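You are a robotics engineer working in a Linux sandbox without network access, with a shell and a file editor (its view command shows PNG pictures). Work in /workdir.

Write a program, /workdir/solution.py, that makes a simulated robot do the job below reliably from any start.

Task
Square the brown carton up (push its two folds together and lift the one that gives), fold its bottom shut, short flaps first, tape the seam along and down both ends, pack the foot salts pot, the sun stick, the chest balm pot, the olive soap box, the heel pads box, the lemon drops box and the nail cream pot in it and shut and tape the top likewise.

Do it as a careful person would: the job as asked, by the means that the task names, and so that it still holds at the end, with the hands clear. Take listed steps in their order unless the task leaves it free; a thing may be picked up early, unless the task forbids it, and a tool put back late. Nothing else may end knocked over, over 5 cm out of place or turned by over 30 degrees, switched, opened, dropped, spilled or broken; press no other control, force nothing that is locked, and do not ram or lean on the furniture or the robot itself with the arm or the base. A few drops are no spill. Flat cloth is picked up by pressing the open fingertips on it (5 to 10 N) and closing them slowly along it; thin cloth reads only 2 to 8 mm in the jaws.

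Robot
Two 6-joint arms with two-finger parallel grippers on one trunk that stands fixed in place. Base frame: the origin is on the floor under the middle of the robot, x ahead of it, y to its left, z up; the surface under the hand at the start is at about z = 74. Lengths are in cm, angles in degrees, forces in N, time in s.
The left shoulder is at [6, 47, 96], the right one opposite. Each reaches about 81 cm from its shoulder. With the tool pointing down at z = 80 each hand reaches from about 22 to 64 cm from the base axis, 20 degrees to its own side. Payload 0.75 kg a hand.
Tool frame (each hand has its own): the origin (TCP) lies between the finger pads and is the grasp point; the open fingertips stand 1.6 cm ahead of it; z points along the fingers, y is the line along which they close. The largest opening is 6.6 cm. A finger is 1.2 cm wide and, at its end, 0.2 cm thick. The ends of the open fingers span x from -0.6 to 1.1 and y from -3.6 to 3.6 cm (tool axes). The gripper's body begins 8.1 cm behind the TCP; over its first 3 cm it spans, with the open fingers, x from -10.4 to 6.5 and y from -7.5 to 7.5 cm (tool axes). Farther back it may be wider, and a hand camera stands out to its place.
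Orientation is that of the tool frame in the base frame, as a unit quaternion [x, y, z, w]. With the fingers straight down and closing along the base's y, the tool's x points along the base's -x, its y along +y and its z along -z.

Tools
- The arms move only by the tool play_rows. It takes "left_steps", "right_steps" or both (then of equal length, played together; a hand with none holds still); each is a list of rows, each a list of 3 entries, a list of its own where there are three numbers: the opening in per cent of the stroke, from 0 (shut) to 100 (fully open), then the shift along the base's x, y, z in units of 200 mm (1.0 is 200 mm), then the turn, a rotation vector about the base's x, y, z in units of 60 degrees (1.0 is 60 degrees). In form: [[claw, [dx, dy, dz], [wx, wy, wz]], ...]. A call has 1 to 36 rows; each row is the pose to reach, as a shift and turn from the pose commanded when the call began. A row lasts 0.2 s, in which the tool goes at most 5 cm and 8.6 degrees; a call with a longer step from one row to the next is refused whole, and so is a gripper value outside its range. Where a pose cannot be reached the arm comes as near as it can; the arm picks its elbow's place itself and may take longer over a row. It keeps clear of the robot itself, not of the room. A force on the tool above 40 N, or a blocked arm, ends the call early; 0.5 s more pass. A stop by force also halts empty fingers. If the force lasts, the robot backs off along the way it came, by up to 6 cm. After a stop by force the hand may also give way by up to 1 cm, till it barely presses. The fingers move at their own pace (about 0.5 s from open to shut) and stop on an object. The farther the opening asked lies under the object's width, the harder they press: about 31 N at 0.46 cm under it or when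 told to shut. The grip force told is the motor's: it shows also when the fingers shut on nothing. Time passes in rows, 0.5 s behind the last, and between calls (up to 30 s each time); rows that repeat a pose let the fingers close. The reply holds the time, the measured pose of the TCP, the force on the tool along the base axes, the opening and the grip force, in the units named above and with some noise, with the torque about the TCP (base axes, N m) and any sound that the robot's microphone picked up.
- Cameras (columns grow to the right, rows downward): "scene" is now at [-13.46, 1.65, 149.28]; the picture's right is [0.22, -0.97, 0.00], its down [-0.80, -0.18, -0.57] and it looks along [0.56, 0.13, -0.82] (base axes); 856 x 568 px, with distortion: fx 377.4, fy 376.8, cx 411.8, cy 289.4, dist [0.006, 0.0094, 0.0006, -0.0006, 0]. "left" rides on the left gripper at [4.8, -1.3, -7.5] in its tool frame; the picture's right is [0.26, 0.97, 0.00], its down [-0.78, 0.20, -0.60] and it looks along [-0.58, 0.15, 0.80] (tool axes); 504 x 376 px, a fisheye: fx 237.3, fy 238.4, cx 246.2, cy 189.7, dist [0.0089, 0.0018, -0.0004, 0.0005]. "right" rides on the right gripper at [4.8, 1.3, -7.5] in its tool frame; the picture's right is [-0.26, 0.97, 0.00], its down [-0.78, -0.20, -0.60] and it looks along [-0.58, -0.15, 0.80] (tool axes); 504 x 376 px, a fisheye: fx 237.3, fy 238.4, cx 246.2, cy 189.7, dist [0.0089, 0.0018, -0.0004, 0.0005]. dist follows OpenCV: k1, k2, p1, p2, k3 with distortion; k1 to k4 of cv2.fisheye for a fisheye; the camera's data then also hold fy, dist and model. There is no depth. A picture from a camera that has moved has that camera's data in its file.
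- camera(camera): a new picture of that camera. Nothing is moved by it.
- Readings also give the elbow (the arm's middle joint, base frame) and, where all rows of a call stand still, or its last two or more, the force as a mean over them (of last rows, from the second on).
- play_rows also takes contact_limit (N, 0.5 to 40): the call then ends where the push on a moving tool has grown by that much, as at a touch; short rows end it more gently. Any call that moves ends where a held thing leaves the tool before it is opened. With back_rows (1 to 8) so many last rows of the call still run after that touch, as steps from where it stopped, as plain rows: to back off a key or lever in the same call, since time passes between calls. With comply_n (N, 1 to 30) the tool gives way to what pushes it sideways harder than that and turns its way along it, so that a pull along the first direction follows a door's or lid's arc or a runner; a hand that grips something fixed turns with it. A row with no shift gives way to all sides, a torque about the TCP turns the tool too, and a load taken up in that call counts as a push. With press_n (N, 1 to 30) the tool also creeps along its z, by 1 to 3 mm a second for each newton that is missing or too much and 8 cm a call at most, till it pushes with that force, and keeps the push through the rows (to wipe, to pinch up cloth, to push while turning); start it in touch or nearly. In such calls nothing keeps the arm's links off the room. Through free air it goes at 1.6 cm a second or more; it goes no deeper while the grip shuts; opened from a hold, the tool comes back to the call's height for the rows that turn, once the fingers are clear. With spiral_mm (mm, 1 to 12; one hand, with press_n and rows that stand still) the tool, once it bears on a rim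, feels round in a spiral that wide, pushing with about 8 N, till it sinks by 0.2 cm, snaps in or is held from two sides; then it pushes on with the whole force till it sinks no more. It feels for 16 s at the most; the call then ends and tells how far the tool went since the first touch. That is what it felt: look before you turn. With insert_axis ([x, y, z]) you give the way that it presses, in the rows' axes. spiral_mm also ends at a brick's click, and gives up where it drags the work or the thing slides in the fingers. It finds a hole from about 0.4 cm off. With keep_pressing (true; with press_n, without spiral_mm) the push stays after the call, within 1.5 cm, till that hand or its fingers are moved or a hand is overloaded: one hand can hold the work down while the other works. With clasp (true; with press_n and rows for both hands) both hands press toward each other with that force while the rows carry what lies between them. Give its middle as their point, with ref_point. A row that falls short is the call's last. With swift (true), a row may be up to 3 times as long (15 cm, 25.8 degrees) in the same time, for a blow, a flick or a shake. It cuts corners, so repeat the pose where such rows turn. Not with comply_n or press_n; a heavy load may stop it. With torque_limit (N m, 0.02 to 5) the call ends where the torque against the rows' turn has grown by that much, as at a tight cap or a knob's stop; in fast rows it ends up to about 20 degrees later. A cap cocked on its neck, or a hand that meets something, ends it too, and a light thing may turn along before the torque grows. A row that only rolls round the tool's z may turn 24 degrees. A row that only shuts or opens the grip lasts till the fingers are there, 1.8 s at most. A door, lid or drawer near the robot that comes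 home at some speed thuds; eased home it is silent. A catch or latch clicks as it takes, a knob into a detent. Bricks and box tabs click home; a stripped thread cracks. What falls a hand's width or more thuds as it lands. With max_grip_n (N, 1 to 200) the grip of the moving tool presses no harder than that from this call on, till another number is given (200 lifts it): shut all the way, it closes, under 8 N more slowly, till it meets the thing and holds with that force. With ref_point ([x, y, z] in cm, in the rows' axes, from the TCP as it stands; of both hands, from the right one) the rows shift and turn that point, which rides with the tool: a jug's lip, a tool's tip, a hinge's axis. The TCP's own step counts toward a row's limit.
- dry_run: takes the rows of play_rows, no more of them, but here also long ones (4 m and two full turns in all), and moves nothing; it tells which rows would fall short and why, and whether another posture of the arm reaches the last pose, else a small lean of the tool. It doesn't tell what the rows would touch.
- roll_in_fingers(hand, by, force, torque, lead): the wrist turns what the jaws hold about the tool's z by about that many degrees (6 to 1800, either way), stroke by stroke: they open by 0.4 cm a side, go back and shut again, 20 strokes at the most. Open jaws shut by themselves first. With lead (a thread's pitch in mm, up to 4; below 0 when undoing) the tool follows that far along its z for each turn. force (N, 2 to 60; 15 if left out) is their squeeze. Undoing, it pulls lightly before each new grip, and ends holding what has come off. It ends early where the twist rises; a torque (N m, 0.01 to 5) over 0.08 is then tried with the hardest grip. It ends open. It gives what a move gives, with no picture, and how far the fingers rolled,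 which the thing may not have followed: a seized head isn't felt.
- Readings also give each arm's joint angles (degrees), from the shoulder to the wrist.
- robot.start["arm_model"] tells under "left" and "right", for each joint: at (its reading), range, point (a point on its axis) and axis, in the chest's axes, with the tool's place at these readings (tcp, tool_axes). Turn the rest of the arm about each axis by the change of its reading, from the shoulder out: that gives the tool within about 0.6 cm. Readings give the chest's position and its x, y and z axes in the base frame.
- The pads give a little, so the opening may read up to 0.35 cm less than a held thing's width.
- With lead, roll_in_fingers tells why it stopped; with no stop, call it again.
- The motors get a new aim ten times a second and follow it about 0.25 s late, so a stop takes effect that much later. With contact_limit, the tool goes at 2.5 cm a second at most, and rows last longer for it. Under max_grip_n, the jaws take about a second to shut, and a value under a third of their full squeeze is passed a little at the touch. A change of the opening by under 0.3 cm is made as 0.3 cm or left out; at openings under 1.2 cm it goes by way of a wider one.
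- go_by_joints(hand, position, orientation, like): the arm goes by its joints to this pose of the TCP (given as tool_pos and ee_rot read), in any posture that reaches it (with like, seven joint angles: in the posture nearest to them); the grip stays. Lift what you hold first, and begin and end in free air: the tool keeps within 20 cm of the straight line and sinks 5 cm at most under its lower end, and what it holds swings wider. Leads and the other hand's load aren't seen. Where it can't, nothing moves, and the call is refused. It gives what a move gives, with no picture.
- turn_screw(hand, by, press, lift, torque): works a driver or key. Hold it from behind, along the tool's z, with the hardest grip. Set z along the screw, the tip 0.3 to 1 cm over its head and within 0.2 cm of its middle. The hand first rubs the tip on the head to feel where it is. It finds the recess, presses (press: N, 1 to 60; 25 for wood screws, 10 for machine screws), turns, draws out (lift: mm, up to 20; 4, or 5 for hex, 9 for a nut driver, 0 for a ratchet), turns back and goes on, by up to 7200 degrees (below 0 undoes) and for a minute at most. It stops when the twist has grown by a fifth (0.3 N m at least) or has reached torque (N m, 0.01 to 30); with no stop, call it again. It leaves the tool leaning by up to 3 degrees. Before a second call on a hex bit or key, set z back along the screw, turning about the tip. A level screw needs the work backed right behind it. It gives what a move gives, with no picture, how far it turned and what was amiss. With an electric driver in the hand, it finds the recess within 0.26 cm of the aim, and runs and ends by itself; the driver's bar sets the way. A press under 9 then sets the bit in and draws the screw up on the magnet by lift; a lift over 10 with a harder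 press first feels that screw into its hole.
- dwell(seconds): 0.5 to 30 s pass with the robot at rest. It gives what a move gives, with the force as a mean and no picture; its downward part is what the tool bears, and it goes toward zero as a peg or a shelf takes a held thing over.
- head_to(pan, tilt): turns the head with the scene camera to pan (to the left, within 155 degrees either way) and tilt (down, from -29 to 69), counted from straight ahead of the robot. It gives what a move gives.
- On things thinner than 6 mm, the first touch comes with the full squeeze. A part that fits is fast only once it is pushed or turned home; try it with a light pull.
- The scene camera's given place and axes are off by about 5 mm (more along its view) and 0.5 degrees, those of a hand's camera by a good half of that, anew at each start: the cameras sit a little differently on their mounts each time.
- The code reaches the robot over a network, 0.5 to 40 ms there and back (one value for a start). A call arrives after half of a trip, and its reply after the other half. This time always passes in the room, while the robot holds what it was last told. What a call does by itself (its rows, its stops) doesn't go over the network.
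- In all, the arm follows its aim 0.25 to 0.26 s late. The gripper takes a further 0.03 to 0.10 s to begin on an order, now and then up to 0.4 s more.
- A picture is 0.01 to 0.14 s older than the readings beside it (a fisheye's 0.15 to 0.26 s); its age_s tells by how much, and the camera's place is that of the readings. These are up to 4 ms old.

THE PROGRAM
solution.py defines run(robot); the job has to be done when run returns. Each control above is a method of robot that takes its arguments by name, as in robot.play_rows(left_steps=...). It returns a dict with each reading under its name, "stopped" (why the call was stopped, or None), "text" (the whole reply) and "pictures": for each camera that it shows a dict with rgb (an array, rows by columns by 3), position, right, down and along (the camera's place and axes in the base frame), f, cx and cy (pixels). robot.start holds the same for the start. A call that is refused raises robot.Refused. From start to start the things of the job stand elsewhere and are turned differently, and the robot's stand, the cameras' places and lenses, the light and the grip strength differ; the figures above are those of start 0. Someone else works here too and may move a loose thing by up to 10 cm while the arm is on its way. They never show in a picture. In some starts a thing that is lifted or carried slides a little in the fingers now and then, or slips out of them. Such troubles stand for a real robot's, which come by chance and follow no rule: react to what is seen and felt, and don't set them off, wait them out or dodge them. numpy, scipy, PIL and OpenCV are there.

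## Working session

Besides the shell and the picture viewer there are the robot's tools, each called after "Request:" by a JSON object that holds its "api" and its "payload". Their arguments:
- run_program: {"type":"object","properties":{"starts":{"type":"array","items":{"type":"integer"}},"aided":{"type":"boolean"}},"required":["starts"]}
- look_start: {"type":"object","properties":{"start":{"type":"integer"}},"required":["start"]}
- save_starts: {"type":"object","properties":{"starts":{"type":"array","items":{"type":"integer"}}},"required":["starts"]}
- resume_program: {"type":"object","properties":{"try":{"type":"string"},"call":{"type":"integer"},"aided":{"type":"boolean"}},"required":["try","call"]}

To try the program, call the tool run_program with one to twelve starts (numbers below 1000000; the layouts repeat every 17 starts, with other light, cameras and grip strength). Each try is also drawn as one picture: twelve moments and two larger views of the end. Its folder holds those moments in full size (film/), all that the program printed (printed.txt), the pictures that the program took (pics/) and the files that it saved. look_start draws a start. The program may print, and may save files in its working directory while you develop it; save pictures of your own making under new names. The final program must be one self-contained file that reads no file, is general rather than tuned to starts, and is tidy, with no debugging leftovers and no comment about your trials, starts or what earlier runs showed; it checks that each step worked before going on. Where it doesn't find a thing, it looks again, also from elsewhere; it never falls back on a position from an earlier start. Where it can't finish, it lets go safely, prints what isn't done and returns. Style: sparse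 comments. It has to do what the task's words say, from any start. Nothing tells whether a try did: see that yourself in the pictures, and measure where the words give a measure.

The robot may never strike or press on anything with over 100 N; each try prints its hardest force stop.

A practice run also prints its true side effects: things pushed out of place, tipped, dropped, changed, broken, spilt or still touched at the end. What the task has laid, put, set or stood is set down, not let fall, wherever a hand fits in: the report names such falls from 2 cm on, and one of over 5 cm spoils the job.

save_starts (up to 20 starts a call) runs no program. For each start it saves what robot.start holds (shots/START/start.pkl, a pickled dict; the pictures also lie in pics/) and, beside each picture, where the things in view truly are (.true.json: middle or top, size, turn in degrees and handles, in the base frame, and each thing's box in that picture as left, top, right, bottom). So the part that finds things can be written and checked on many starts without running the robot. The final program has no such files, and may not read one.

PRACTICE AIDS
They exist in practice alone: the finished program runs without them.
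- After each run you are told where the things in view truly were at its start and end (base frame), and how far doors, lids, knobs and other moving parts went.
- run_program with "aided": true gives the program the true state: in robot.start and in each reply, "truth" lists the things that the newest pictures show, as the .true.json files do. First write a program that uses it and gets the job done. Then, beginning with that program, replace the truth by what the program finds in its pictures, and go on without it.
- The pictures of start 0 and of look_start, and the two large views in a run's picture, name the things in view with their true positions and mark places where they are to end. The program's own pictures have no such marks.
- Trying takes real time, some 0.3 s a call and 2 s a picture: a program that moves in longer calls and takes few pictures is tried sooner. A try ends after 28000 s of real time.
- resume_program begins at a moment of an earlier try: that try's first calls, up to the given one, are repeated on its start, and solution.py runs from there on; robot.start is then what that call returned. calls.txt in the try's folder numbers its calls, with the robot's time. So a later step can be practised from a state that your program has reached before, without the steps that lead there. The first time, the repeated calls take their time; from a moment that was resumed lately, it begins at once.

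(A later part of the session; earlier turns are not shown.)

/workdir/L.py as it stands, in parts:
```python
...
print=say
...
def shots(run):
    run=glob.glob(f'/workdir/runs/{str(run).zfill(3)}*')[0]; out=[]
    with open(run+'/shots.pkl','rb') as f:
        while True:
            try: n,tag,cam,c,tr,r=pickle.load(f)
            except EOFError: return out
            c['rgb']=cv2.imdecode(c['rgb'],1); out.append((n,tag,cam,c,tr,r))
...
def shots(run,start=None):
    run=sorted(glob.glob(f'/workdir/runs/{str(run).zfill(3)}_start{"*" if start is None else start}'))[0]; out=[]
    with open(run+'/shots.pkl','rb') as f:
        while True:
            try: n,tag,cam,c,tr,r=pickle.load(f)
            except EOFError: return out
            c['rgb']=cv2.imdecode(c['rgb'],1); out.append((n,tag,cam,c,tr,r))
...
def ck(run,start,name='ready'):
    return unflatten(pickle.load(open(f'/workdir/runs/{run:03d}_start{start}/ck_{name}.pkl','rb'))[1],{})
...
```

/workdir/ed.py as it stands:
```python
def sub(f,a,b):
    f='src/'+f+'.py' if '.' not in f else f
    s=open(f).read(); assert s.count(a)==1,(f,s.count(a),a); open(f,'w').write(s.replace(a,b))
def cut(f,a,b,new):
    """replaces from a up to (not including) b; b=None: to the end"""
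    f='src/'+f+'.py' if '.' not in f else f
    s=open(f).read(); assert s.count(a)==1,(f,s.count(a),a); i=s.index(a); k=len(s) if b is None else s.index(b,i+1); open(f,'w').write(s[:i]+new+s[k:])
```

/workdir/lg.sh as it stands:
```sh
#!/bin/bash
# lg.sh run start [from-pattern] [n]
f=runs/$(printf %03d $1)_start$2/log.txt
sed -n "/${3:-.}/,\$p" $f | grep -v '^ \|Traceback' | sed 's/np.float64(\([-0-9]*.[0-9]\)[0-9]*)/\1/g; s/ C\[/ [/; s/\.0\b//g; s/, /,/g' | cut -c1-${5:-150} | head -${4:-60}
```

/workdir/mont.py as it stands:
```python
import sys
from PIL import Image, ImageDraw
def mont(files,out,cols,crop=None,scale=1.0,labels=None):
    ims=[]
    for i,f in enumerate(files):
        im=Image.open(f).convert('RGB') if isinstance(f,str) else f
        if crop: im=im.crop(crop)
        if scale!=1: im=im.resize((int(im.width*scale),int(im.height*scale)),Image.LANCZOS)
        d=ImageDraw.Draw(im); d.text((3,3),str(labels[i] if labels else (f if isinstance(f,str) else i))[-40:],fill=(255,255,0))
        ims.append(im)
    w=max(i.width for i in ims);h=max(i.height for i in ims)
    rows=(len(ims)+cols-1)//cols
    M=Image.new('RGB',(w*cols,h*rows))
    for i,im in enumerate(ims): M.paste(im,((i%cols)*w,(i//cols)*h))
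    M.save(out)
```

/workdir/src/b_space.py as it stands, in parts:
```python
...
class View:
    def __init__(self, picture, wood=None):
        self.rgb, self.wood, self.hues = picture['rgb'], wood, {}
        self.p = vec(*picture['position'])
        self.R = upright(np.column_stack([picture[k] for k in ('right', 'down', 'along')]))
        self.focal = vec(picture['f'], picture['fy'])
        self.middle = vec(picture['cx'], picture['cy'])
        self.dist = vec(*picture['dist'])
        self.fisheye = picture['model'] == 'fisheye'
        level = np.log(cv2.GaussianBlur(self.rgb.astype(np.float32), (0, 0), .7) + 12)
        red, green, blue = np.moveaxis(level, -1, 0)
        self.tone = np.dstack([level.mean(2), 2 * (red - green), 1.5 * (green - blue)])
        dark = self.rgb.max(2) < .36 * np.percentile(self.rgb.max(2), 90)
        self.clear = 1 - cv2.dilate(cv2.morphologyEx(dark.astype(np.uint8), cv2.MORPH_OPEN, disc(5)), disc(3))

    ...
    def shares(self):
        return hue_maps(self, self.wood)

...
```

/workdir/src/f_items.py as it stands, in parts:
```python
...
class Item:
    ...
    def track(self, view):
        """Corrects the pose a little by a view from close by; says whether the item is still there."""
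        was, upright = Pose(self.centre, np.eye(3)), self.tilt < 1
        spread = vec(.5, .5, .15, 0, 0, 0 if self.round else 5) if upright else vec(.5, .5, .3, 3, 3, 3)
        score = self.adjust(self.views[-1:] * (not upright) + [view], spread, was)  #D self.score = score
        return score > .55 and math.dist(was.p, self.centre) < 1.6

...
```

```bash
cd /workdir; cat > c52.py <<'E'
from L import *
ims=[];lab=[]
for st,ns in ((7,(764,770,783,793,800)),(8,(696,712)),(9,(678,))):
    for s in shots(104,st):
        if s[0] in ns: ims.append(Image.fromarray(s[3]['rgb'])); lab.append(f'{st} {s[0]}')
mont(ims,'v/a.png',3,labels=lab)
E
python c52.py; cat src/j_tape.py src/k_turn.py
```

```text
# ---------------------------------------------------------------- the tape gun

ROLLER, HANDLE, NOSE, BALANCE = vec(13.75, -5, 77.8), vec(-4.3, -1.85, 77.8), vec(15.5, -5, BOARD), vec(3.2, -1, 77.6)
DROOP, GUN_WEIGHT = 40, 4.2
GUN_BALLS = vec(*((3.75 + 3 * cos(a), .95 + 3 * sin(a), 77.8, 2.9) for a in range(0, 360, 45)), (13.75, -5, 77.8, 2.6),
                (11, -1, 77.8, 2.8), *((x, -1.85, 77.8, 2) for x in (-14, -11, -8)))
HANGING_EDGES = joined(ring(3.75, .95, 80.2, 5.3, 14, STEP), ring(3.75, .95, 80.2, 3.6, 12, EITHER), ring(14, -5, 80.3, 1.4, 6, STEP), edges([
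    ((-15, -2.8, 76.4), (-3, -2.8, 76.4), STEP, 6), ((-15, -1, 79.1), (-9, -1, 79.1), STEP, 3), ((-15.4, -1, 76.6), (-15.4, -1, 79), STEP, 1)]))

# The roller's place along the seam and its height, the gun's lean, and the push along and down. Under 45 degrees the blade cuts.
BESIDE = (-18, 1, 8)
TO_THE_WALL = ((-14.5, -4.2, 15), (-12.5, -4.2, 15, 4), (-11.8, -4.2, 15, 9), (-11.8, -3, 15, 9))
UP_THE_WALL = ((-11.8, 0, 15, 9), (-12.5, 1, 15, 3))
ONTO_THE_TOP = ((-12.3, 3, 15), (-9.5, 3.2, 25), (-9.5, 1.8, 30, 0, 8), (-8.5, 1.8, 30, 3, 8), (-3, 1.8, 30, 3, 8))
ALONG_THE_TOP = ((7, 1.7, 36, 3, 8), (12.6, 1.5, 48, 3, 8))
ROUND_THE_EDGE = ((13.5, 2.6, 54), (15, 1.5, 66), (14.6, -1.6, 68))
DOWN_THE_WALL = ((13.5, -1.1, 68), (12.2, -.9, 68, -9), (12.2, -2.4, 68, -9, 3))
CUT, TAIL = ((12.2, 0, 68, -9), (12.2, 0, 38, -8), (14, 0, 38)), 2.2
AWAY = ((18, -2, 35), (17, 7, 25))


def gun_hold(droop):
    """The tool's pose as seen from the roller, when the gun droops so far in the jaws."""
    return Pose(HANDLE - ROLLER, ry(-droop) @ rz(180) @ DOWN, 0)


def raising_way(gun, roll, aside):
    """Lifts the handle while the nose rests: first the gun swivels in the jaws, then the hand tips along."""
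    handle, way = rz(gun[2]) @ HANDLE + (*gun[:2], 0), []
    for t in np.linspace(0, 1, 6):
        G = rz(gun[2] - 25 * t) @ ry(DROOP * t / .6)
        way.append(Pose(vec(*handle[:2] + (0, aside * t), BOARD + G[2] @ (HANDLE - NOSE)),
                        G @ rx(roll * (1 - t)) @ gun_hold(min(DROOP * t / .6, DROOP)).R, 0))
    return way + [shifted(way[-1], vec(0, aside / 3.5, 5))]


def find_hold(view, tool, hold):
    """How the gun hangs in the jaws, if it is near this hold."""
    def changed(x):
        R = turn((0, x[3], x[4]))
        return hold._replace(p=hold.p - x[:3], R=R @ hold.R)

    def model(x):
        held = changed(x)
        points = (HANGING_EDGES.points - ROLLER - held.p) @ held.R @ tool.R.T + tool.p
        return [sketch(view, HANGING_EDGES._replace(points=points))]

    x, score = best_search(model, [(.8, 0, 0, droop, 0) for droop in (0, -8, 8)], (1, .2, .5, 4, 1.5), 12)
    return changed(x) if score.sum() > 7 else None


class Taper(Folder):
    def rolling(self, y, z, lean, along=0, down=0):
        lean = min(lean, self.steepest)
        G, hold = rx(-lean) @ rz(180) @ ry(90), self.gun_hold
        push = (vec(0, along, -down), -hold.p @ hold.R) if along or down else None
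        return self.carton.at(Pose(vec(max(0, lean - 38) / 75, y, z) + G @ hold.p, G @ hold.R, 0, push))

    def roller(self):
        """Where the roller is on the carton."""
        tool, hold = self.right.pose, self.gun_hold
        return (tool.p - tool.R @ hold.R.T @ hold.p - self.carton.top) @ self.carton.R

    def roll(self, steps, speed=.8):
        """Returns the sounds that it made."""
        self.body.sounds = []
        if not self.body.move(self.right, [self.rolling(*step) for step in steps], speed=speed, spin=5, hold=1):
            raise Failed('the tape gun was stopped')
        heard = list(self.body.sounds)  #D gunlog(self, steps[-1])
        return heard

    def plan_strip(self):
        """Settles how far the gun leans at the left wall, where the arm's reach ends."""
        for self.steepest in (68, 64, 60, 56):
            way = [self.rolling(*step) for step in (BESIDE, *TO_THE_WALL, *ONTO_THE_TOP, *ALONG_THE_TOP, *ROUND_THE_EDGE, *DOWN_THE_WALL, *AWAY)]
            if self.leeway(self.right, way, self.body.obstacles('carton', *GUN_PARTS), 0) > 1:
                return
        raise Failed('the seam is out of reach')

    def gun_way(self):
        hold, blocks = gun_hold(DROOP), self.body.obstacles(*GUN_PARTS)[2:]
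        hanging = carried(GUN_BALLS, Pose(-HANDLE @ hold.R, hold.R.T))
        ways = [raising_way(self.gun, -roll, aside) + [self.rolling(*BESIDE)] for aside in (7, 5, 3) for roll in range(11)]
        return self.roomiest(self.right, [pinch_way(way[0], STROKE, 9) + way for way in ways], .8, GUN_PARTS,
                             lambda way: min(gap(carried(hanging, pose), blocks) for pose in filled(way[4:])) - .4)

    def take_gun(self):
        body, arm, self.gun_hold = self.body, self.right, gun_hold(DROOP)
        for _ in range(4):
            self.approach(right=self.gun_way())
            was = self.gun
            self.note_gun(find_gun([body.look(), body.look(arm)], was))  #D print('gun', was, self.gun)
            if math.dist(was[:2], self.gun[:2]) < 1:
                break
        if self.gun_home is None or math.dist(self.gun_home[:2], self.gun[:2]) > 3:
            self.gun_home = self.gun
        way = self.gun_way()
        body.move(arm, way[:2], speed=1.5, options=FIRM)
        body.move(arm, way[2])
        if not 1.7 < arm.opening < 2.9:
            body.move(arm, way[1::-1], speed=1.5)
            raise Failed('the hand missed the tape gun')
        arm.load = GUN_WEIGHT / 2, np.zeros(3)
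        body.move(arm, way[3:6], speed=1.2, options={'max_grip_n': 10}, hold=1)
        body.move(arm, way[5], options=FIRM, hold=2)
        body.move(arm, way[6:8], speed=1.2, spin=5)
        arm.load = GUN_WEIGHT, (BALANCE - HANDLE) @ self.gun_hold.R
        body.move(arm, way[8:], speed=2, spin=6)

    def put_gun_back(self):
        body, arm = self.body, self.right
        roller = self.roller()
        if abs(roller[0]) < 6 and roller[1] > -17:
            side = np.sign(roller[1]) * 2.5 * (roller[2] < 1)
            self.roll([(roller[1] + side, roller[2] + .5, 25), (roller[1] + side, 7, 25), (-18, 7, 10), BESIDE], 2.5)
        self.gun = self.gun_home + ((self.gun_hold.p - gun_hold(DROOP).p)[0], 0, 0)
        self.gun_hold = gun_hold(DROOP)
        way = self.gun_way()
        body.move(arm, way[:7:-1], speed=2.5, spin=6)
        body.settle(arm)
        arm.load = GUN_WEIGHT / 2, np.zeros(3)
        body.move(arm, way[7:1:-1], speed=1.2, spin=5)
        arm.empty()
        body.move(arm, way[1])
        body.move(arm, way[0], speed=2)
        self.note_gun(self.gun_home)

    def lay_strip(self):
        """One strip up the right wall, along the seam and down the left wall; says whether it ran unbroken."""
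        body, arm = self.body, self.right
        body.settle(arm)
        hold = find_hold(body.look(), arm.pose, self.gun_hold)
        if hold is None:
            raise Failed('the tape gun is not to be seen in the hand')
        self.gun_hold = hold  #D print('hold', hold.p - gun_hold(DROOP).p, turn_of(hold.R @ gun_hold(DROOP).R.T))
        self.plan_strip()  #D print('steepest', self.steepest)
        self.roll(TO_THE_WALL[:1], 2)
        body.settle(arm)
        self.roll(TO_THE_WALL[1:])
        heard = [self.roll(UP_THE_WALL), self.roll(ONTO_THE_TOP)]
        if 'rip' not in heard[1]:
            return False
        self.hold_down(HOLDING, (-1, 2.5, 2.8), (5.5, 0, 2.8), (5.5, 0, .9), (5.5, 0, .9, 20))
        heard.append(self.roll(ALONG_THE_TOP))
        self.roll(ROUND_THE_EDGE)
        trailing = np.clip(self.roller()[2] - ROUND_THE_EDGE[-1][1], -1, 1.5)
        heard.append(self.roll([(y, z - trailing, *rest) for y, z, *rest in DOWN_THE_WALL]))
        for down in (5, 7):
            if self.roller()[2] > -TAIL:
                self.roll([(12.2, -2.6 - trailing, 68, -9, down)])
        depth = min(self.roller()[2], -TAIL)
        for more in (0, 8):
            if 'snap' in self.roll([(y, depth, lean - more * (lean < 45), *push) for y, _, lean, *push in CUT]):
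                break
        self.roll(AWAY, 2)
        return all('rip' in sounds and 'snap' not in sounds for sounds in heard)

    def tape_seen(self):
        """At which places of the strip there is tape to be seen."""
        views, carton = [self.look()], self.carton
        for arm in (self.left, self.right):
            outward = arm.sign * carton.R[:, 1]
            views.append(self.peek(arm, carton.top + LONG * outward, distance=12, side=unit(outward + Z)))
        return np.any([carton.taped(view) for view in views], 0)

    def seal(self):
        """Folds the upper end shut and tapes it."""
        for tries_left in range(5, -1, -1):
            if self.carton.shut:
                taped = self.tape_seen()  #D print(self.strips, taped * 1)
                if taped.all() and (any(self.strips) or len(self.strips) > 1):
                    return
                if not taped[2:-2].any():
                    self.reopened()
            if not tries_left:
                raise Failed('the seam does not get taped')
            if self.carton.shut:
                self.approach(left=[self.carton.at(over_flaps(*step)) for step in ((0, 3, 8), HOLDING)])
                self.press_shut()
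            else:
                self.make_ready_to_fold()
                if not self.fold_flaps():
                    self.reopened()
                    continue
            views = self.see_carton(self.right)
            if self.carton.gapes(views):
                self.reopened()
                continue
            self.take_gun()  #D gunlog(self, 'ready')
            self.strips.append(self.lay_strip())
            self.put_gun_back()
            self.lift_off()
            self.see_carton()


# ---------------------------------------------------------------- turning the carton over

CORNER = vec(7.9, 11.4, 0)
CLASP, CLASP_BELOW = 14, 1.8


def cupping(k, middle, R, pitch, out=0, force=0):
    """Open fingers round one of two opposite corners; middle and R are the carton's, at the height of the clasp."""
    d = k * unit((1, 1, 0))
    tip = k * CORNER + (out - STROKE / 2 + .6 * abs(sin(pitch))) * d
    hand = frame(-d * cos(pitch) - Z * sin(pitch), -k * np.cross(d, Z))
    return tip_at(middle + R @ tip, R @ hand, STROKE, (-k * force * R @ unit(CORNER), TIP * Z))


def clasping_way(k, start, goal, over):
    """Clasps the carton, takes it to a goal, rolling it over about its diagonal if need be, and lets go."""
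    below = CLASP_BELOW * (1 if start.stance == 'bottom up' else -1)
    middle, end = start.centre - below * Z, goal.centre + (CLASP_BELOW - .3) * Z
    corners = (start.panels.reshape(-1, 3) - middle) @ start.R
    yaw = goal.yaw + over * 2 * atan(*CORNER[:2])
    way = [cupping(k, middle + up * Z, start.R, 34, *step) for up, *step in ((7, 7), (0, 4.5), (0, 1.5), (0, 0), (0, 0, CLASP))]
    for t in np.linspace(0, 1, 25):
        R = rz(start.yaw + (yaw - start.yaw) * t) @ turn(186 * over * t * unit(CORNER))
        place = vec(*(middle + (end - middle) * t)[:2], BOARD + 1.5 + over - (corners @ R.T)[:, 2].min())
        way.append(cupping(k, place, R, (34 + 4 * t) * cos(186 * over * t), 0, CLASP))
    R = rz(yaw) @ turn(180 * over * unit(CORNER))
    leave = ((0, 0, CLASP), (0, 0, 3), (0, 1), (2.5, 4), (12, 6.5))
    return way + [cupping(k, end + up * Z, R, 38 * cos(180 * over), *step) for up, *step in leave]


class Turner(Taper):
    def clasped(self):
        """Whether the hands, which press toward each other, are kept as far apart as the carton's corners would."""
        #D print('clasped', math.dist(self.left.pose.p, self.right.pose.p) - math.dist(self.left.aim.p, self.right.aim.p))
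        return abs(math.dist(self.left.pose.p, self.right.pose.p) - math.dist(self.left.aim.p, self.right.aim.p)) < 2.5

    def clasp_and_move(self, goals):
        """Takes the carton in both hands to the goal that suits them best."""
        start, blocks = self.carton, self.body.obstacles('carton')

        def ways_to(goal):
            return {side: clasping_way(k, start, goal, goal.stance != start.stance) for side, k in SIDE.items()}

        def leeway(goal):
            return min(1, *(self.leeway(self.body.arms[side], way, blocks, 0) for side, way in ways_to(goal).items()))

        goal = max(goals, key=leeway)
        if leeway(goal) <= 0:
            raise Failed('the arms have no room to move the carton')
        ways = ways_to(goal)
        self.approach(**ways)
        self.follow(ways, slice(1, 2), speed=2)
        if not (self.follow(ways, slice(2, 5), speed=.7, hold=1) and self.clasped()):
            self.follow(ways, slice(3, None, -1), speed=1.5)
            raise Failed('the hands missed the corners of the carton')
        #D self.dev('clasp')
        reached = 5
        for _ in range(4):
            if self.follow(ways, slice(reached, -5), speed=2.5, spin=6):
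                break
            reached = min(range(5, 30), key=lambda i: steps_between(self.left.pose, ways['left'][i], .1, .5))
        #D self.dev('rolled')
        self.follow(ways, slice(-5, -3), speed=.6)  #D self.dev('down')
        self.follow(ways, slice(-3, None), speed=1.5)  #D self.dev('free')
        self.note_carton(goal)
        if goal.stance != start.stance:
            self.strips = []

    def turn_over(self):
        if self.carton.stance == 'bottom up':
            self.clasp_and_move([Carton('upright', x, y, yaw) for yaw in (0, -10, -20, -30) for x, y in ((39, -7), (39, -2), (36, -4))])
        self.see_carton()

    def is_workable(self):
        try:
            self.gun_hold = gun_hold(DROOP)
            self.latching_ways()
            self.plan_strip()
        except Failed:
            return False
        return self.steepest > 60

    def put_in_place(self, slack=1):
        """Turns and shifts the carton to where both hands can work on it: by a long flap while it is open and empty."""
        for _ in range(3):
            carton = self.carton
            goal = Carton(carton.stance, *WORK[carton.stance], carton.skew, carton.flaps)
            off = max(math.dist(carton.place, goal.place) / 1.5, abs(carton.yaw - goal.yaw) / 2.5)
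            by_a_flap = abs(carton.flaps[NEAR]) < 35 and carton.flaps[[LEFT, RIGHT]].min() < DOWN_ALREADY and \
                not any(carton.encloses(item.centre) for item in self.items)
            if off < (slack if by_a_flap else 1) or (not by_a_flap and off < 4 and self.is_workable()):
                return
            if by_a_flap:
                holds = [on_flap(NEAR, carton.flaps[NEAR], lean, radius=3.3) for lean in (0, -25, 25)]
                self.carry(self.right, NEAR, [(hold, 0) for hold in holds + flipped(holds)], goal)
            else:
                self.clasp_and_move([goal])
            self.see_carton()
```

View /workdir/v/a.png

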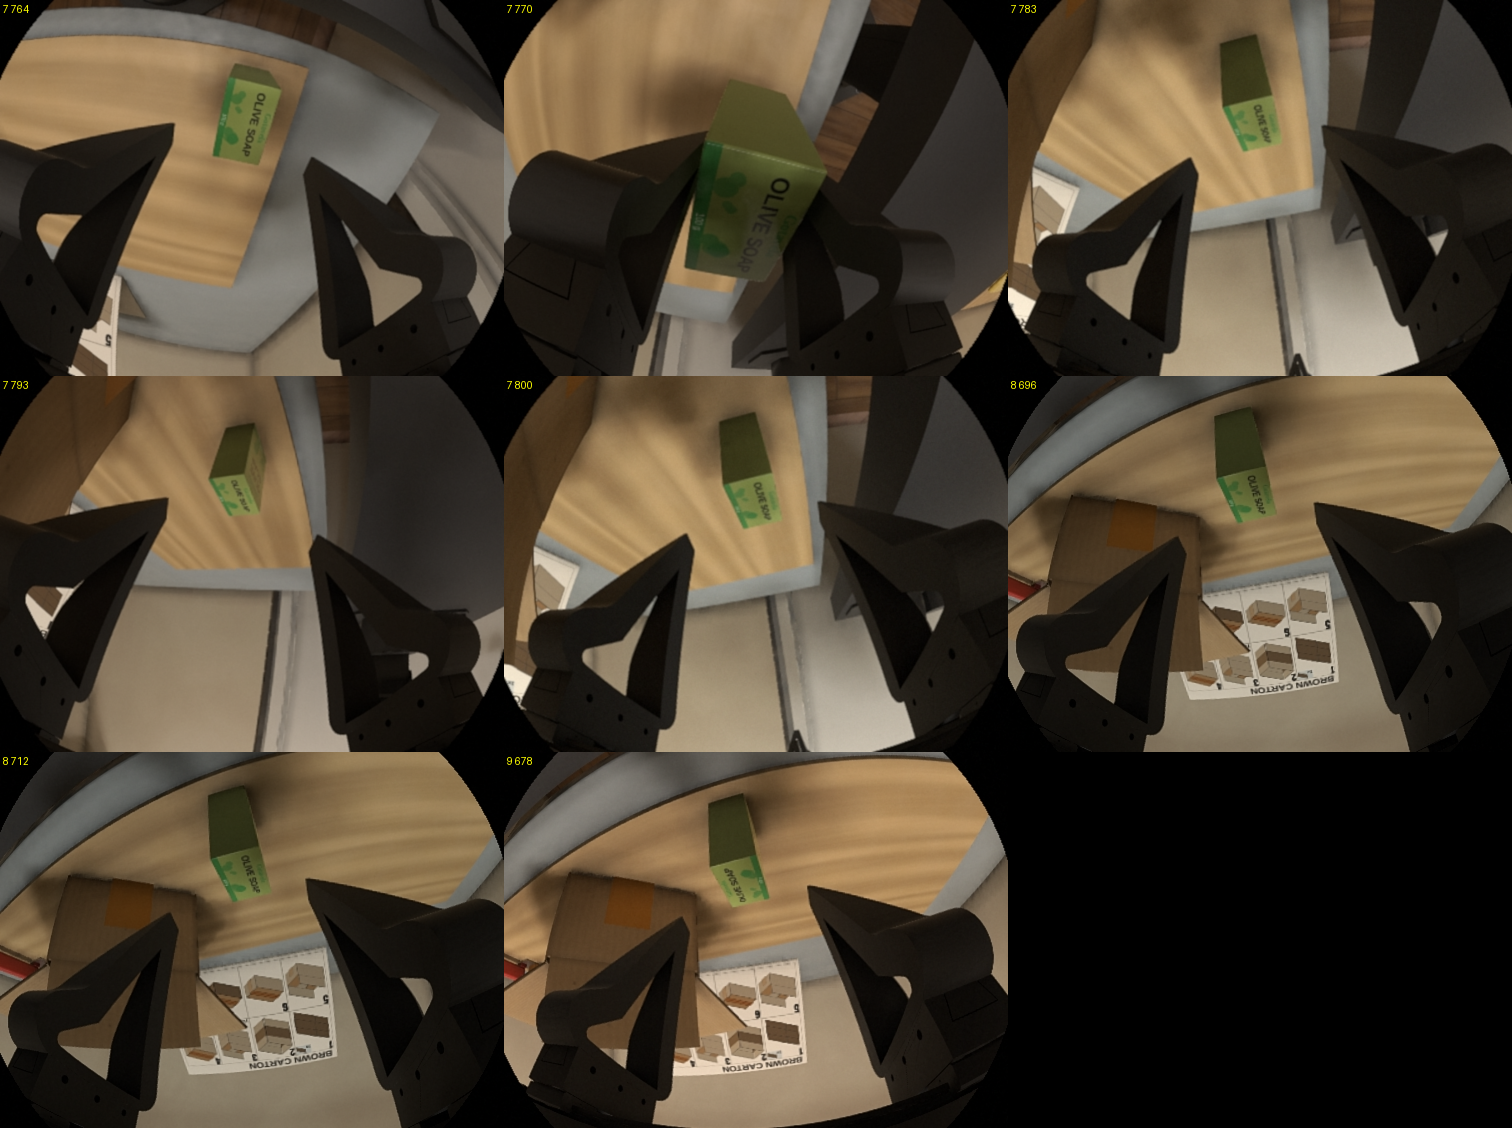

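```bash
cd /workdir; cat > c52.py <<'E'
from L import *
ims=[];lab=[]
for st,ns in ((7,(770,783)),(8,(696,)),(9,(678,))):
    j=ck(104,st,'s1')
    for s in shots(104,st):
        if s[0] in ns:
            v=View(s[3],j.body.wood[s[2]]); g=v.shares['green']
            ims+= [Image.fromarray((v.clear*255).astype(np.uint8)).convert('RGB'),Image.fromarray((g*255).astype(np.uint8)).convert('RGB')]; lab+=[f'{st} {s[0]}']*2
            for p in ((60,238),(120,240),(200,400),(250,100),(330,420)): print(st,p,v.rgb[p],(v.tone[p]-v.wood), v.tone[p])
mont(ims,'v/a.png',4,labels=lab)
E
python c52.py
```

```text
7 (60, 238) [144 115  79] [ 0.   -0.   -0.02] [4.8  0.42 0.5 ]
7 (120, 240) [77 72 36] [-0.53 -0.3   0.32] [4.27 0.12 0.84]
7 (200, 400) [53 49 45] [-0.69 -0.3  -0.42] [4.11 0.12 0.1 ]
7 (250, 100) [22 18 14] [-1.42 -0.19 -0.27] [3.38 0.23 0.25]
7 (330, 420) [14 11  7] [-1.62 -0.14 -0.26] [3.18 0.28 0.26]
7 (60, 238) [57 55 25] [-0.86 -0.3   0.37] [4.01 0.06 0.89]
7 (120, 240) [119 131  71] [-0.13 -0.54  0.3 ] [ 4.74 -0.17  0.82]
7 (200, 400) [28 23 18] [-1.32 -0.12 -0.27] [3.56 0.25 0.25]
7 (250, 100) [23 22 17] [-1.41 -0.27 -0.32] [3.47 0.1  0.2 ]
7 (330, 420) [34 30 24] [-1.18 -0.16 -0.28] [3.69 0.2  0.24]
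8 (60, 238) [50 51 24] [-0.83 -0.39  0.32] [ 3.95 -0.04  0.84]
8 (120, 240) [ 97 104  52] [-0.23 -0.47  0.35] [ 4.54 -0.12  0.87]
8 (200, 400) [23 19 15] [-1.37 -0.14 -0.3 ] [3.41 0.21 0.23]
8 (250, 100) [20 17 13] [-1.41 -0.16 -0.29] [3.37 0.19 0.24]
8 (330, 420) [21 18 13] [-1.41 -0.16 -0.27] [3.37 0.19 0.26]
9 (60, 238) [51 49 23] [-0.92 -0.38  0.27] [3.95 0.06 0.83]
9 (120, 240) [58 93 44] [-0.56 -1.22  0.4 ] [ 4.31 -0.78  0.95]
9 (200, 400) [26 20 15] [-1.4  -0.12 -0.3 ] [3.47 0.33 0.26]
9 (250, 100) [26 20 15] [-1.4  -0.13 -0.28] [3.47 0.31 0.28]
9 (330, 420) [28 22 16] [-1.36 -0.14 -0.27] [3.51 0.3  0.29]
```

View /workdir/v/a.png

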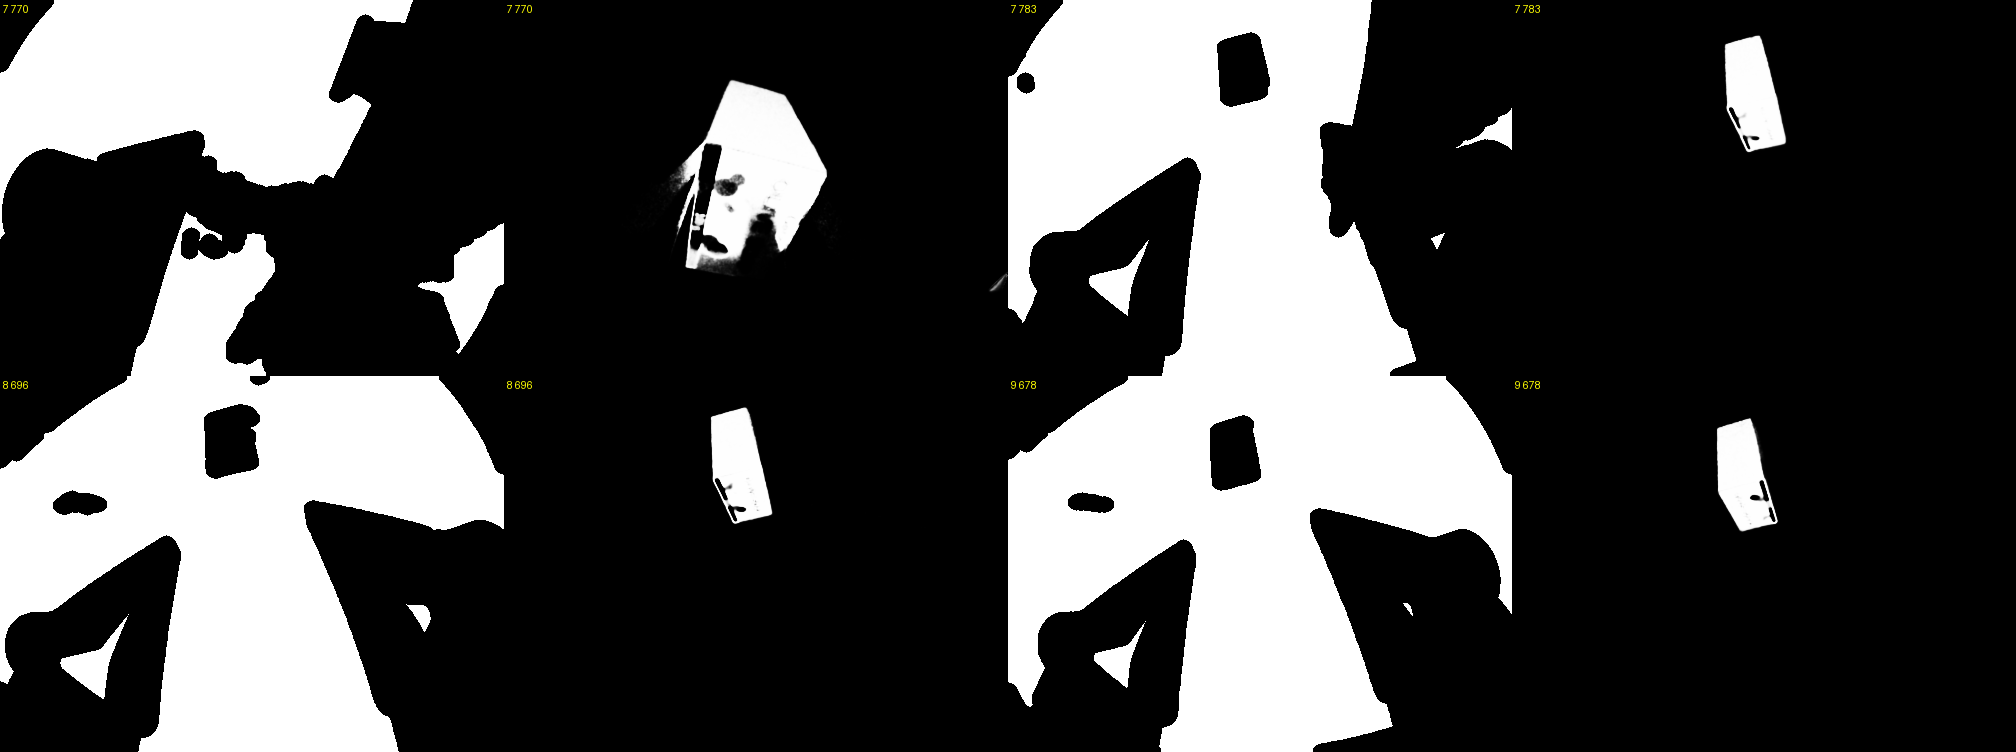

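```bash
cd /workdir; cat > e.py <<'E'
from ed import *
sub('b_space',"""        dark = self.rgb.max(2) < .36 * np.percentile(self.rgb.max(2), 90)
""","""        greenish = self.tone[..., 2] - self.tone[..., 1] > .45
        dark = (self.rgb.max(2) < .36 * np.percentile(self.rgb.max(2), 90)) & ~greenish
""")
sub('f_items',"return score > .55 and","return score > .35 and")
E
python e.py; grep -h ' seen (' runs/10[24]_start*/log.txt | grep 'tilt' | awk '$4<0.75' | grep -v oliv | cut -c1-130; grep -h 'hold ' runs/10[24]_start*/log.txt | grep tilt| awk '$4<0.75' | grep -v oliv| cut -c1-130; grep heel runs/104_start10/log.txt | head -5; ./lg.sh 104 11 'folding and taping its top' 70
```

```text
128 sun  True 0.57 (51.9,-23.3,78.9) seen (-0.1,-0.0,0.1) tilt0 true (-0.3,0.6,-0.0) tilt0
588 ches False 0.52 (38.3,-14.4,77.8) seen (0.1,-0.2,0.0) tilt0 true (0.0,0.7,-0.4) tilt0
675 heel False 0.06 (33.4,-9.7,79.1) seen (-0.0,0.1,-0.1) tilt0 true (0.0,0.3,-0.1) tilt0
718 foot True 0.61 (49.1,-14.2,79.3) seen (0.3,0.0,-0.1) tilt0 true (0.3,1.0,-0.0) tilt0
781 sun  False -0.08 (44.5,-14.6,79.7) seen (0.1,-1.1,0.1) tilt0 true (0.0,3.9,-0.2) tilt36
96 sun  True 0.56 (53.8,-34.2,78.7) seen (-0.0,-0.1,-0.1) tilt0 true (-0.2,-0.0,-0.0) tilt0
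525 ches False 0.50 (37.6,-14.7,77.9) seen (-0.2,0.1,0.1) tilt0 true (-0.2,0.4,-0.3) tilt4
609 heel False -0.04 (32.6,-9.9,79.1) seen (-0.1,0.5,-0.1) tilt0 true (-0.0,0.1,-0.1) tilt0
653 foot False 0.46 (49.6,-14.3,79.5) seen (0.9,-0.5,0.0) tilt0 true (0.4,0.2,-0.0) tilt0
702 sun  True 0.74 (51.0,-57.5,77.7) seen (0.5,-0.1,-0.2) tilt0 true (-0.0,0.0,0.0) tilt0
719 sun  False 0.23 (42.9,-14.1,79.5) seen (-0.2,0.3,-0.1) tilt0 true (0.1,1.0,-0.3) tilt7
110 sun  False 0.52 (45.9,-31.1,78.8) seen (-0.0,-0.1,-0.0) tilt0 true (-0.3,-0.3,-0.0) tilt0
148 sun  False 0.55 (45.8,-31.1,78.8) seen (-0.1,0.0,-0.0) tilt0 true (-0.3,-0.2,-0.0) tilt0
177 sun  True 0.57 (45.9,-31.1,78.8) seen (-0.0,0.0,0.0) tilt0 true (-0.3,-0.2,-0.0) tilt0
755 ches False 0.53 (38.4,-13.9,77.7) seen (0.5,-0.4,-0.1) tilt0 true (-0.3,-0.2,-0.4) tilt0
816 lemo True 0.72 (43.5,-18.4,78.5) seen (0.3,0.2,-0.2) tilt0 true (-0.1,0.2,-0.1) tilt0
855 heel False -0.07 (33.5,-9.5,79.1) seen (0.2,-0.2,-0.1) tilt0 true (-0.2,-0.1,-0.1) tilt0
900 foot False 0.49 (49.1,-14.7,79.5) seen (-0.1,-0.5,0.0) tilt0 true (-0.4,-0.1,-0.0) tilt0
963 sun  False 0.25 (42.6,-13.1,79.4) seen (-0.0,1.0,-0.2) tilt0 true (-0.1,0.7,-0.2) tilt9
68 sun  True 0.58 (62.0,-23.5,78.1) seen (-0.1,-0.2,0.2) tilt0 true (0.3,0.2,0.0) tilt0
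627 ches True 0.59 (38.9,-15.0,77.8) seen (0.2,-0.5,0.0) tilt0 true (0.4,-0.2,-0.4) tilt0
708 heel False 0.13 (34.3,-11.0,79.2) seen (0.1,-0.8,0.0) tilt0 true (0.4,-0.2,-0.1) tilt0
752 foot True 0.60 (49.9,-14.5,79.7) seen (0.6,-0.5,0.3) tilt0 true (0.5,0.1,-0.0) tilt0
817 sun  False 0.45 (42.8,-13.3,79.3) seen (-0.0,1.5,-0.3) tilt0 true (0.4,1.2,-0.3) tilt6
666 ches False 0.53 (38.4,-14.5,77.7) seen (0.4,-0.6,-0.1) tilt0 true (-0.2,0.3,-0.4) tilt0
749 heel False 0.13 (33.7,-9.8,79.1) seen (0.6,-0.5,-0.1) tilt0 true (0.2,0.1,-0.1) tilt0
792 foot False 0.53 (48.8,-14.2,79.2) seen (0.3,-0.2,-0.2) tilt0 true (-0.1,0.4,-0.0) tilt0
879 sun  False 0.27 (42.1,-12.9,79.4) seen (-0.0,1.4,-0.2) tilt0 true (-0.1,1.4,-0.3) tilt7
65 sun  True 0.74 (65.6,-13.7,75.3) seen (-0.0,-0.1,-0.1) tilt90 true (-0.2,1.2,0.4) tilt89
423 heel True 0.64 (50.8,-27.8,76.1) seen (-0.2,-0.1,-0.0) tilt87 true (0.0,1.0,0.2) tilt90
465 heel False 0.35 (47.9,-26.9,76.1) seen (0.1,0.1,-0.2) tilt88 true (0.0,1.2,-0.0) tilt90
793 ches True 0.63 (37.4,-14.2,77.9) seen (-0.5,0.7,0.1) tilt0 true (0.8,0.7,-0.4) tilt0
878 heel False 0.47 (37.6,-52.5,77.4) seen (0.5,-0.3,-0.1) tilt0 true (1.4,-0.3,0.0) tilt180
919 heel False -0.08 (32.5,-9.0,79.3) seen (-0.2,1.1,0.1) tilt0 true (0.8,1.0,-0.1) tilt180
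962 foot False 0.54 (49.7,-14.3,79.3) seen (0.4,-0.6,-0.1) tilt0 true (0.8,0.9,-0.0) tilt0
1051 sun  False 0.54 (43.9,-14.1,79.5) seen (-0.1,-0.5,-0.1) tilt0 true (0.7,1.4,-0.2) tilt172
93 sun  True 0.67 (52.6,-21.8,78.8) seen (-0.1,-0.0,0.0) tilt0 true (-1.3,-0.6,-0.0) tilt0
256 ches True 0.58 (45.7,43.9,77.1) seen (0.2,0.1,-0.3) tilt89 true (-0.6,-0.4,-0.4) tilt0
521 ches True 0.58 (37.5,-14.5,77.9) seen (-0.3,0.3,0.1) tilt0 true (0.4,-0.4,-0.4) tilt0
604 heel False -0.04 (33.3,-9.8,79.1) seen (-0.0,0.1,-0.1) tilt0 true (0.2,-0.4,-0.1) tilt180
649 foot False 0.54 (49.8,-14.9,79.5) seen (0.5,-0.9,0.0) tilt0 true (-0.0,-0.4,-0.0) tilt0
731 sun  False 0.51 (42.2,-12.7,79.5) seen (-0.0,1.9,-0.1) tilt0 true (0.0,1.3,-0.3) tilt6
526 ches True 0.68 (38.0,-14.0,77.5) seen (0.6,-0.1,-0.3) tilt0 true (-0.0,0.3,-0.4) tilt0
616 heel False 0.17 (32.8,-9.5,79.2) seen (0.2,0.2,0.0) tilt0 true (0.1,0.2,-0.1) tilt0
658 foot False 0.50 (48.9,-14.3,79.3) seen (0.4,-0.4,-0.1) tilt0 true (-0.1,0.6,-0.0) tilt0
707 sun  True 0.72 (43.8,44.8,78.9) seen (-0.1,0.1,0.1) tilt0 true (-0.2,0.6,-0.0) tilt0
742 sun  False 0.29 (42.0,-12.9,79.4) seen (-0.1,1.3,-0.2) tilt0 true (-0.1,1.3,-0.3) tilt7
628 ches False 0.54 (38.6,-14.3,77.7) seen (0.2,-0.5,-0.1) tilt0 true (0.3,0.4,-0.4) tilt0
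691 lemo True 0.71 (43.5,-18.2,78.6) seen (0.3,0.4,-0.1) tilt0 true (0.3,0.6,-0.1) tilt0
713 heel False 0.13 (33.6,-9.5,79.0) seen (0.1,-0.2,-0.2) tilt0 true (-0.0,0.6,-0.1) tilt0
757 foot False 0.44 (49.8,-14.3,79.5) seen (0.6,-0.6,0.0) tilt0 true (0.4,0.6,-0.0) tilt0
138 sun  True 0.65 (56.0,-23.6,78.8) seen (-0.1,-0.0,0.0) tilt0 true (-1.0,-0.1,-0.0) tilt0
527 ches True 0.58 (38.3,-14.6,77.9) seen (0.6,-0.6,0.1) tilt0 true (-0.5,0.5,-0.4) tilt0
591 lemo True 0.74 (43.1,-18.9,78.3) seen (0.3,0.1,-0.4) tilt0 true (-0.5,1.0,-0.1) tilt0
625 heel False 0.17 (32.7,-9.8,79.1) seen (-0.1,0.2,-0.1) tilt0 true (-0.8,0.6,-0.1) tilt0
669 foot False 0.49 (48.8,-15.0,79.5) seen (0.2,-0.5,0.0) tilt0 true (-0.8,0.7,-0.0) tilt0
518 ches False 0.54 (37.6,-14.6,77.8) seen (-0.0,-0.2,-0.0) tilt0 true (-0.1,0.7,-0.4) tilt0
583 lemo True 0.67 (42.8,-18.8,78.7) seen (0.0,0.5,0.0) tilt0 true (0.1,0.9,-0.1) tilt0
605 heel False -0.01 (33.0,-9.6,79.2) seen (0.1,0.2,-0.0) tilt0 true (0.2,0.6,-0.1) tilt0
651 foot True 0.65 (49.0,-14.8,79.3) seen (0.4,-0.3,-0.2) tilt0 true (0.1,0.6,-0.0) tilt180
110 hold foot 0.55 o4.3 (0.0,0.0,0.0) tilt1 true (-0.6,-0.6,0.0) tilt1
135 hold sun  0.25 o3.3 (0.0,0.0,0.0) tilt1 true (-0.4,0.4,-0.1) tilt1
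578 hold ches 0.62 o4.7 (-0.0,-0.0,-0.0) tilt0 true (-0.1,-0.5,0.2) tilt0
666 hold heel 0.30 o2.7 (0.0,0.0,0.0) tilt0 true (-0.2,-0.4,-0.1) tilt1
689 hold foot 0.53 o4.3 (0.0,0.0,0.0) tilt1 true (0.9,0.3,0.1) tilt1
103 hold sun  0.23 o3.2 (0.0,0.0,0.0) tilt1 true (0.2,0.0,-0.4) tilt0
514 hold ches 0.50 o4.6 (0.0,0.0,0.0) tilt0 true (-0.9,-0.2,-0.3) tilt1
601 hold heel 0.28 o2.7 (0.0,0.0,0.0) tilt0 true (-0.0,-0.3,0.3) tilt1
623 hold foot 0.68 o4.2 (-0.2,0.1,-0.1) tilt1 true (-0.3,-0.1,-0.1) tilt1
709 hold sun  0.74 o3.4 (-0.9,-0.0,-0.1) tilt1 true (-0.1,0.0,0.1) tilt1
96 hold heel 0.52 o2.7 (0.0,0.0,0.0) tilt1 true (0.4,-0.2,-0.3) tilt0
184 hold sun  0.36 o3.3 (0.0,0.0,0.0) tilt1 true (0.3,-0.2,-0.3) tilt0
828 hold heel 0.38 o2.7 (0.0,0.0,0.0) tilt1 true (-0.1,0.1,-0.1) tilt1
848 hold heel 0.33 o2.7 (0.0,0.0,0.0) tilt0 true (-0.1,0.1,0.3) tilt1
870 hold foot 0.50 o4.3 (0.0,0.0,0.0) tilt1 true (-0.2,-0.0,-0.2) tilt0
953 hold sun  0.60 o3.5 (0.0,0.0,0.0) tilt1 true (0.1,-0.1,-0.2) tilt1
76 hold sun  0.71 o3.4 (-0.1,-0.0,0.5) tilt1 true (-0.2,0.2,0.4) tilt1
152 hold heel 0.68 o2.7 (-0.2,-0.1,0.4) tilt1 true (-0.5,0.2,-0.4) tilt1
700 hold heel 0.41 o2.7 (0.0,0.0,0.0) tilt0 true (0.4,-0.2,-0.2) tilt1
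721 hold foot 0.59 o4.3 (0.0,0.0,0.0) tilt1 true (-0.2,0.1,0.0) tilt1
131 hold foot 0.62 o4.2 (-1.3,0.1,0.7) tilt0 true (-0.2,0.3,0.3) tilt9
155 hold heel 0.66 o2.7 (-0.1,-0.0,-0.0) tilt1 true (0.1,0.2,-0.2) tilt1
741 hold heel 0.34 o2.7 (0.0,0.0,0.0) tilt0 true (-0.0,-0.1,0.0) tilt0
762 hold foot 0.68 o4.3 (-0.2,-0.0,-0.2) tilt1 true (0.4,0.1,-0.1) tilt1
851 hold sun  0.33 o3.3 (0.0,0.0,0.0) tilt1 true (0.6,0.0,0.0) tilt1
869 hold sun  0.43 o3.4 (0.0,0.0,0.0) tilt1 true (0.4,-0.1,-0.1) tilt1
73 hold sun  0.62 o3.3 (-0.1,0.0,-0.1) tilt1 true (0.8,-1.2,0.2) tilt178
456 hold heel -0.08 o4.9 (0.0,0.0,0.0) tilt90 true (1.0,0.0,-0.9) tilt88
487 hold heel 0.68 o4.9 (0.3,0.0,-0.3) tilt1 true (-0.8,1.0,-0.1) tilt177
909 hold heel 0.30 o2.7 (0.0,0.0,0.0) tilt0 true (-0.4,-1.0,0.4) tilt179
932 hold foot 0.72 o4.2 (-0.0,-0.0,-0.1) tilt1 true (0.4,0.6,-0.1) tilt1
1041 hold sun  0.59 o3.3 (0.0,0.0,0.0) tilt1 true (0.8,0.6,-0.5) tilt179
99 hold sun  0.40 o3.3 (0.0,0.0,0.0) tilt1 true (1.7,-0.5,0.5) tilt1
234 hold ches 0.53 o4.7 (0.0,0.0,0.0) tilt1 true (0.4,0.6,-0.2) tilt3
278 hold ches 0.46 o4.7 (0.0,0.0,0.0) tilt0 true (0.3,0.6,-0.4) tilt1
120 hold sun  0.26 o3.3 (0.0,0.0,0.0) tilt1 true (0.4,0.0,-0.1) tilt1
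595 hold heel 0.46 o2.7 (0.0,0.0,0.0) tilt0 true (0.2,0.1,-0.1) tilt180
619 hold foot 0.62 o4.3 (0.0,-0.0,-0.2) tilt1 true (-0.2,-0.2,-0.1) tilt1
143 hold heel 0.67 o2.7 (0.0,-0.0,0.0) tilt1 true (0.3,0.3,-0.2) tilt1
606 hold heel 0.54 o2.7 (0.0,0.0,0.0) tilt0 true (0.3,-0.2,0.9) tilt0
713 hold sun  0.40 o3.3 (0.0,0.0,0.0) tilt1 true (0.4,0.1,0.1) tilt1
732 hold sun  0.50 o3.5 (0.0,0.0,0.0) tilt1 true (0.2,-0.2,-0.3) tilt1
75 hold sun  0.34 o3.3 (0.0,0.0,0.0) tilt0 true (-0.1,0.7,-0.2) tilt1
115 hold foot 0.73 o4.3 (0.1,0.1,-0.1) tilt1 true (0.8,0.4,-0.1) tilt1
140 hold heel 0.67 o2.7 (-0.0,-0.0,0.5) tilt1 true (0.1,0.6,-0.2) tilt1
702 hold heel 0.49 o2.7 (0.0,0.0,0.0) tilt0 true (-0.2,-0.6,0.4) tilt1
727 hold foot 0.51 o4.3 (0.0,0.0,0.0) tilt1 true (0.4,0.2,-0.1) tilt1
70 hold heel 0.51 o2.7 (0.0,0.0,0.0) tilt1 true (0.8,0.0,-0.4) tilt1
93 hold foot 0.67 o4.3 (-0.4,0.1,-0.5) tilt1 true (0.6,0.1,-0.8) tilt1
121 hold ches 0.69 o4.7 (0.2,0.1,-0.2) tilt1 true (1.1,0.1,-0.8) tilt1
145 hold sun  0.16 o3.2 (0.0,0.0,0.0) tilt1 true (0.8,-0.0,-0.5) tilt1
602 hold heel 0.46 o2.7 (0.0,0.0,0.0) tilt1 true (0.2,-1.0,0.1) tilt1
618 hold heel 0.41 o2.7 (0.0,0.0,0.0) tilt1 true (-0.8,0.1,0.3) tilt2
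640 hold foot 0.50 o4.3 (0.0,0.0,0.0) tilt1 true (0.7,0.1,-0.4) tilt1
75 hold sun  0.61 o3.3 (-0.0,0.1,0.6) tilt1 true (0.3,-0.9,-0.0) tilt175
131 hold ches 0.71 o4.8 (-0.6,0.1,0.2) tilt1 true (0.6,0.6,-0.5) tilt8
156 hold heel 0.63 o2.7 (-0.1,-0.0,-0.2) tilt1 true (-0.2,0.7,-0.3) tilt1
508 hold ches 0.60 o4.7 (0.0,0.0,0.0) tilt0 true (-0.2,-0.7,0.2) tilt0
595 hold heel 0.44 o2.7 (0.0,0.0,0.0) tilt0 true (0.0,-0.4,0.8) tilt2
85 inspect heel True (62.9,-4.5,76.5) tilt73 [61.7, -5.1, 76.3] 75
Once more: no hand can take the heel pads box.
Once more: no hand can take the heel pads box.
Once more: no hand can take the heel pads box.
Once more: no hand can take the heel pads box.
== folding and taping its top
740 in l(0.2,-0.1,0.7)o0 r(0,-0,-0)o0 a=90 bb=90 bt=-51 fb=90 ft=-47 lt=0 rt=-0 [47.1,-6.7,80.1] y-44 t90
742 bent l(1.5,1,0.6)o0 r(-0.1,0,0)o0 a=90 bb=90 bt=13 ft=13 lt=0 rt=-0 [47.9,-6,80.1] y-45 t90
750 seen (42,-11.2,45.7,0,-5.4,0.8,-7.4,-1.4) 115 | a=90 bb=90 bt=-7 ft=-5 lt=0 rt=-0 [47.9,-6,80.1] y-45 t90
760 arc l(0.5,-0.1,1.5)o6.6 r(-0.5,1.3,0.8)o6.5 a=90 bt=-7 fb=90 lt=102 rb=90 rt=104 [47.9,-6,80.1] y-45 t90
762 roll l(0.8,0.5,0.2)o4 r(-1.2,1.8,-0.1)o4 a=90 bt=62 fb=90 ft=-5 lt=100 rb=90 rt=98 [47.8,-6.4,80.1] y-46 t90
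764 left out l(-0,0,0.1)o6.6 r(-1.2,1.7,-0.2)o4 a=90 bt=62 fb=90 ft=-5 lt=88 rb=90 rt=98 [47.9,-6.4,80.1] y-46 t90
770 seen (41.9,-11.6,44.9,0,-5.7,85.4,63.5,96.2) 73 | a=90 bt=62 fb=90 ft=-5 lt=88 rb=90 rt=98 [47.9,-6.5,80.1] y-46 t90
775 swept l(0.4,0.1,0.6)o0 r(-1.1,1.6,-0.1)o4 a=90 bt=62 fb=90 ft=39 lt=88 rb=90 rt=98 [47.9,-6.5,80.1] y-46 t90
refit (41.9,-11.7,45.6,1.2,41.2,88,60.2,95)
779 across l(0.1,-0.4,2.3)o0 r(-1.1,1.5,-0.2)o4.1 a=90 bt=62 fb=90 ft=53 lt=88 rt=98 [48,-6.6,80.1] y-46 t90
781 right out l(0.2,-0.5,2.3)o0 r(0,-0,-0.3)o6.6 a=90 bt=53 fb=90 ft=53 lt=87 rt=88 [48,-6.6,80.1] y-46 t90
STOP 782 stopped in row 3 (left hand): the force on the tool passed its limit at 40 N (the readings are from after the stop); the commanded pose is no
783 lowered l(0,0,0)o0 r(0,0,0)o6.6 a=90 bt=47 fb=90 ft=51 lt=87 rt=87 [48.4,-7.3,80.1] y-46 t90
STOP 786 stopped in row 3 (left hand): the force on the tool passed its limit at 40 N (the readings are from after the stop); the commanded pose is no
787 lowered l(0,0,0)o0 r(0,0,0)o6.6 a=90 bt=47 fb=90 ft=51 lt=87 rt=87 [48.4,-7.5,80.1] y-47 t90
STOP 790 stopped in row 3 (left hand): the force on the tool passed its limit at 40 N (the readings are from after the stop); the commanded pose is no
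791 lowered l(0,0,0)o0 r(0,0,0)o6.6 a=90 bt=42 fb=90 ft=49 lt=87 rt=87 [48.7,-7.9,80.1] y-47 t90
801 seen (42.5,-12.9,43,1.2,11.7,76.3,15.9,77.3) 115 | a=90 bt=15 fb=90 ft=12 lt=80 rb=90 rt=78 [48.7,-7.9,80.1] y-47 t90
SHORT 807 left hand  row 23 (row 23: the arm would meet the robot's body; short by 0.4 cm and 0 degrees)
817 seen (44,-16.9,50.6,1.2,10.7,75.8,14.4,77.6) 109 | a=90 bt=14 ft=11 lt=80 rb=90 rt=77 [49.4,-11.2,80.1] y-40 t90
832 seen (43.9,-16.9,50.5,1.2,10.6,73.7,14.5,77.2) 110 | a=90 bt=14 ft=11 lt=80 rb=90 rt=77 [49.4,-11.2,80.1] y-40 t90
Once more: the arms have no room to move the carton.
847 seen (43.9,-16.9,50.6,1.2,10.6,74.8,14.6,77.8) 109 | a=90 bt=14 ft=11 lt=80 rb=90 rt=77 [49.4,-11.2,80.1] y-40 t90
Once more: the arms have no room to move the carton.
862 seen (43.9,-16.9,50.6,1.2,10.6,74.6,14.6,77.7) 110 | a=90 bt=14 ft=11 lt=80 rb=90 rt=77 [49.4,-11.2,80.1] y-40 t90
Once more: the arms have no room to move the carton.
<run_path>.Failed: the arms have no room to move the carton
```

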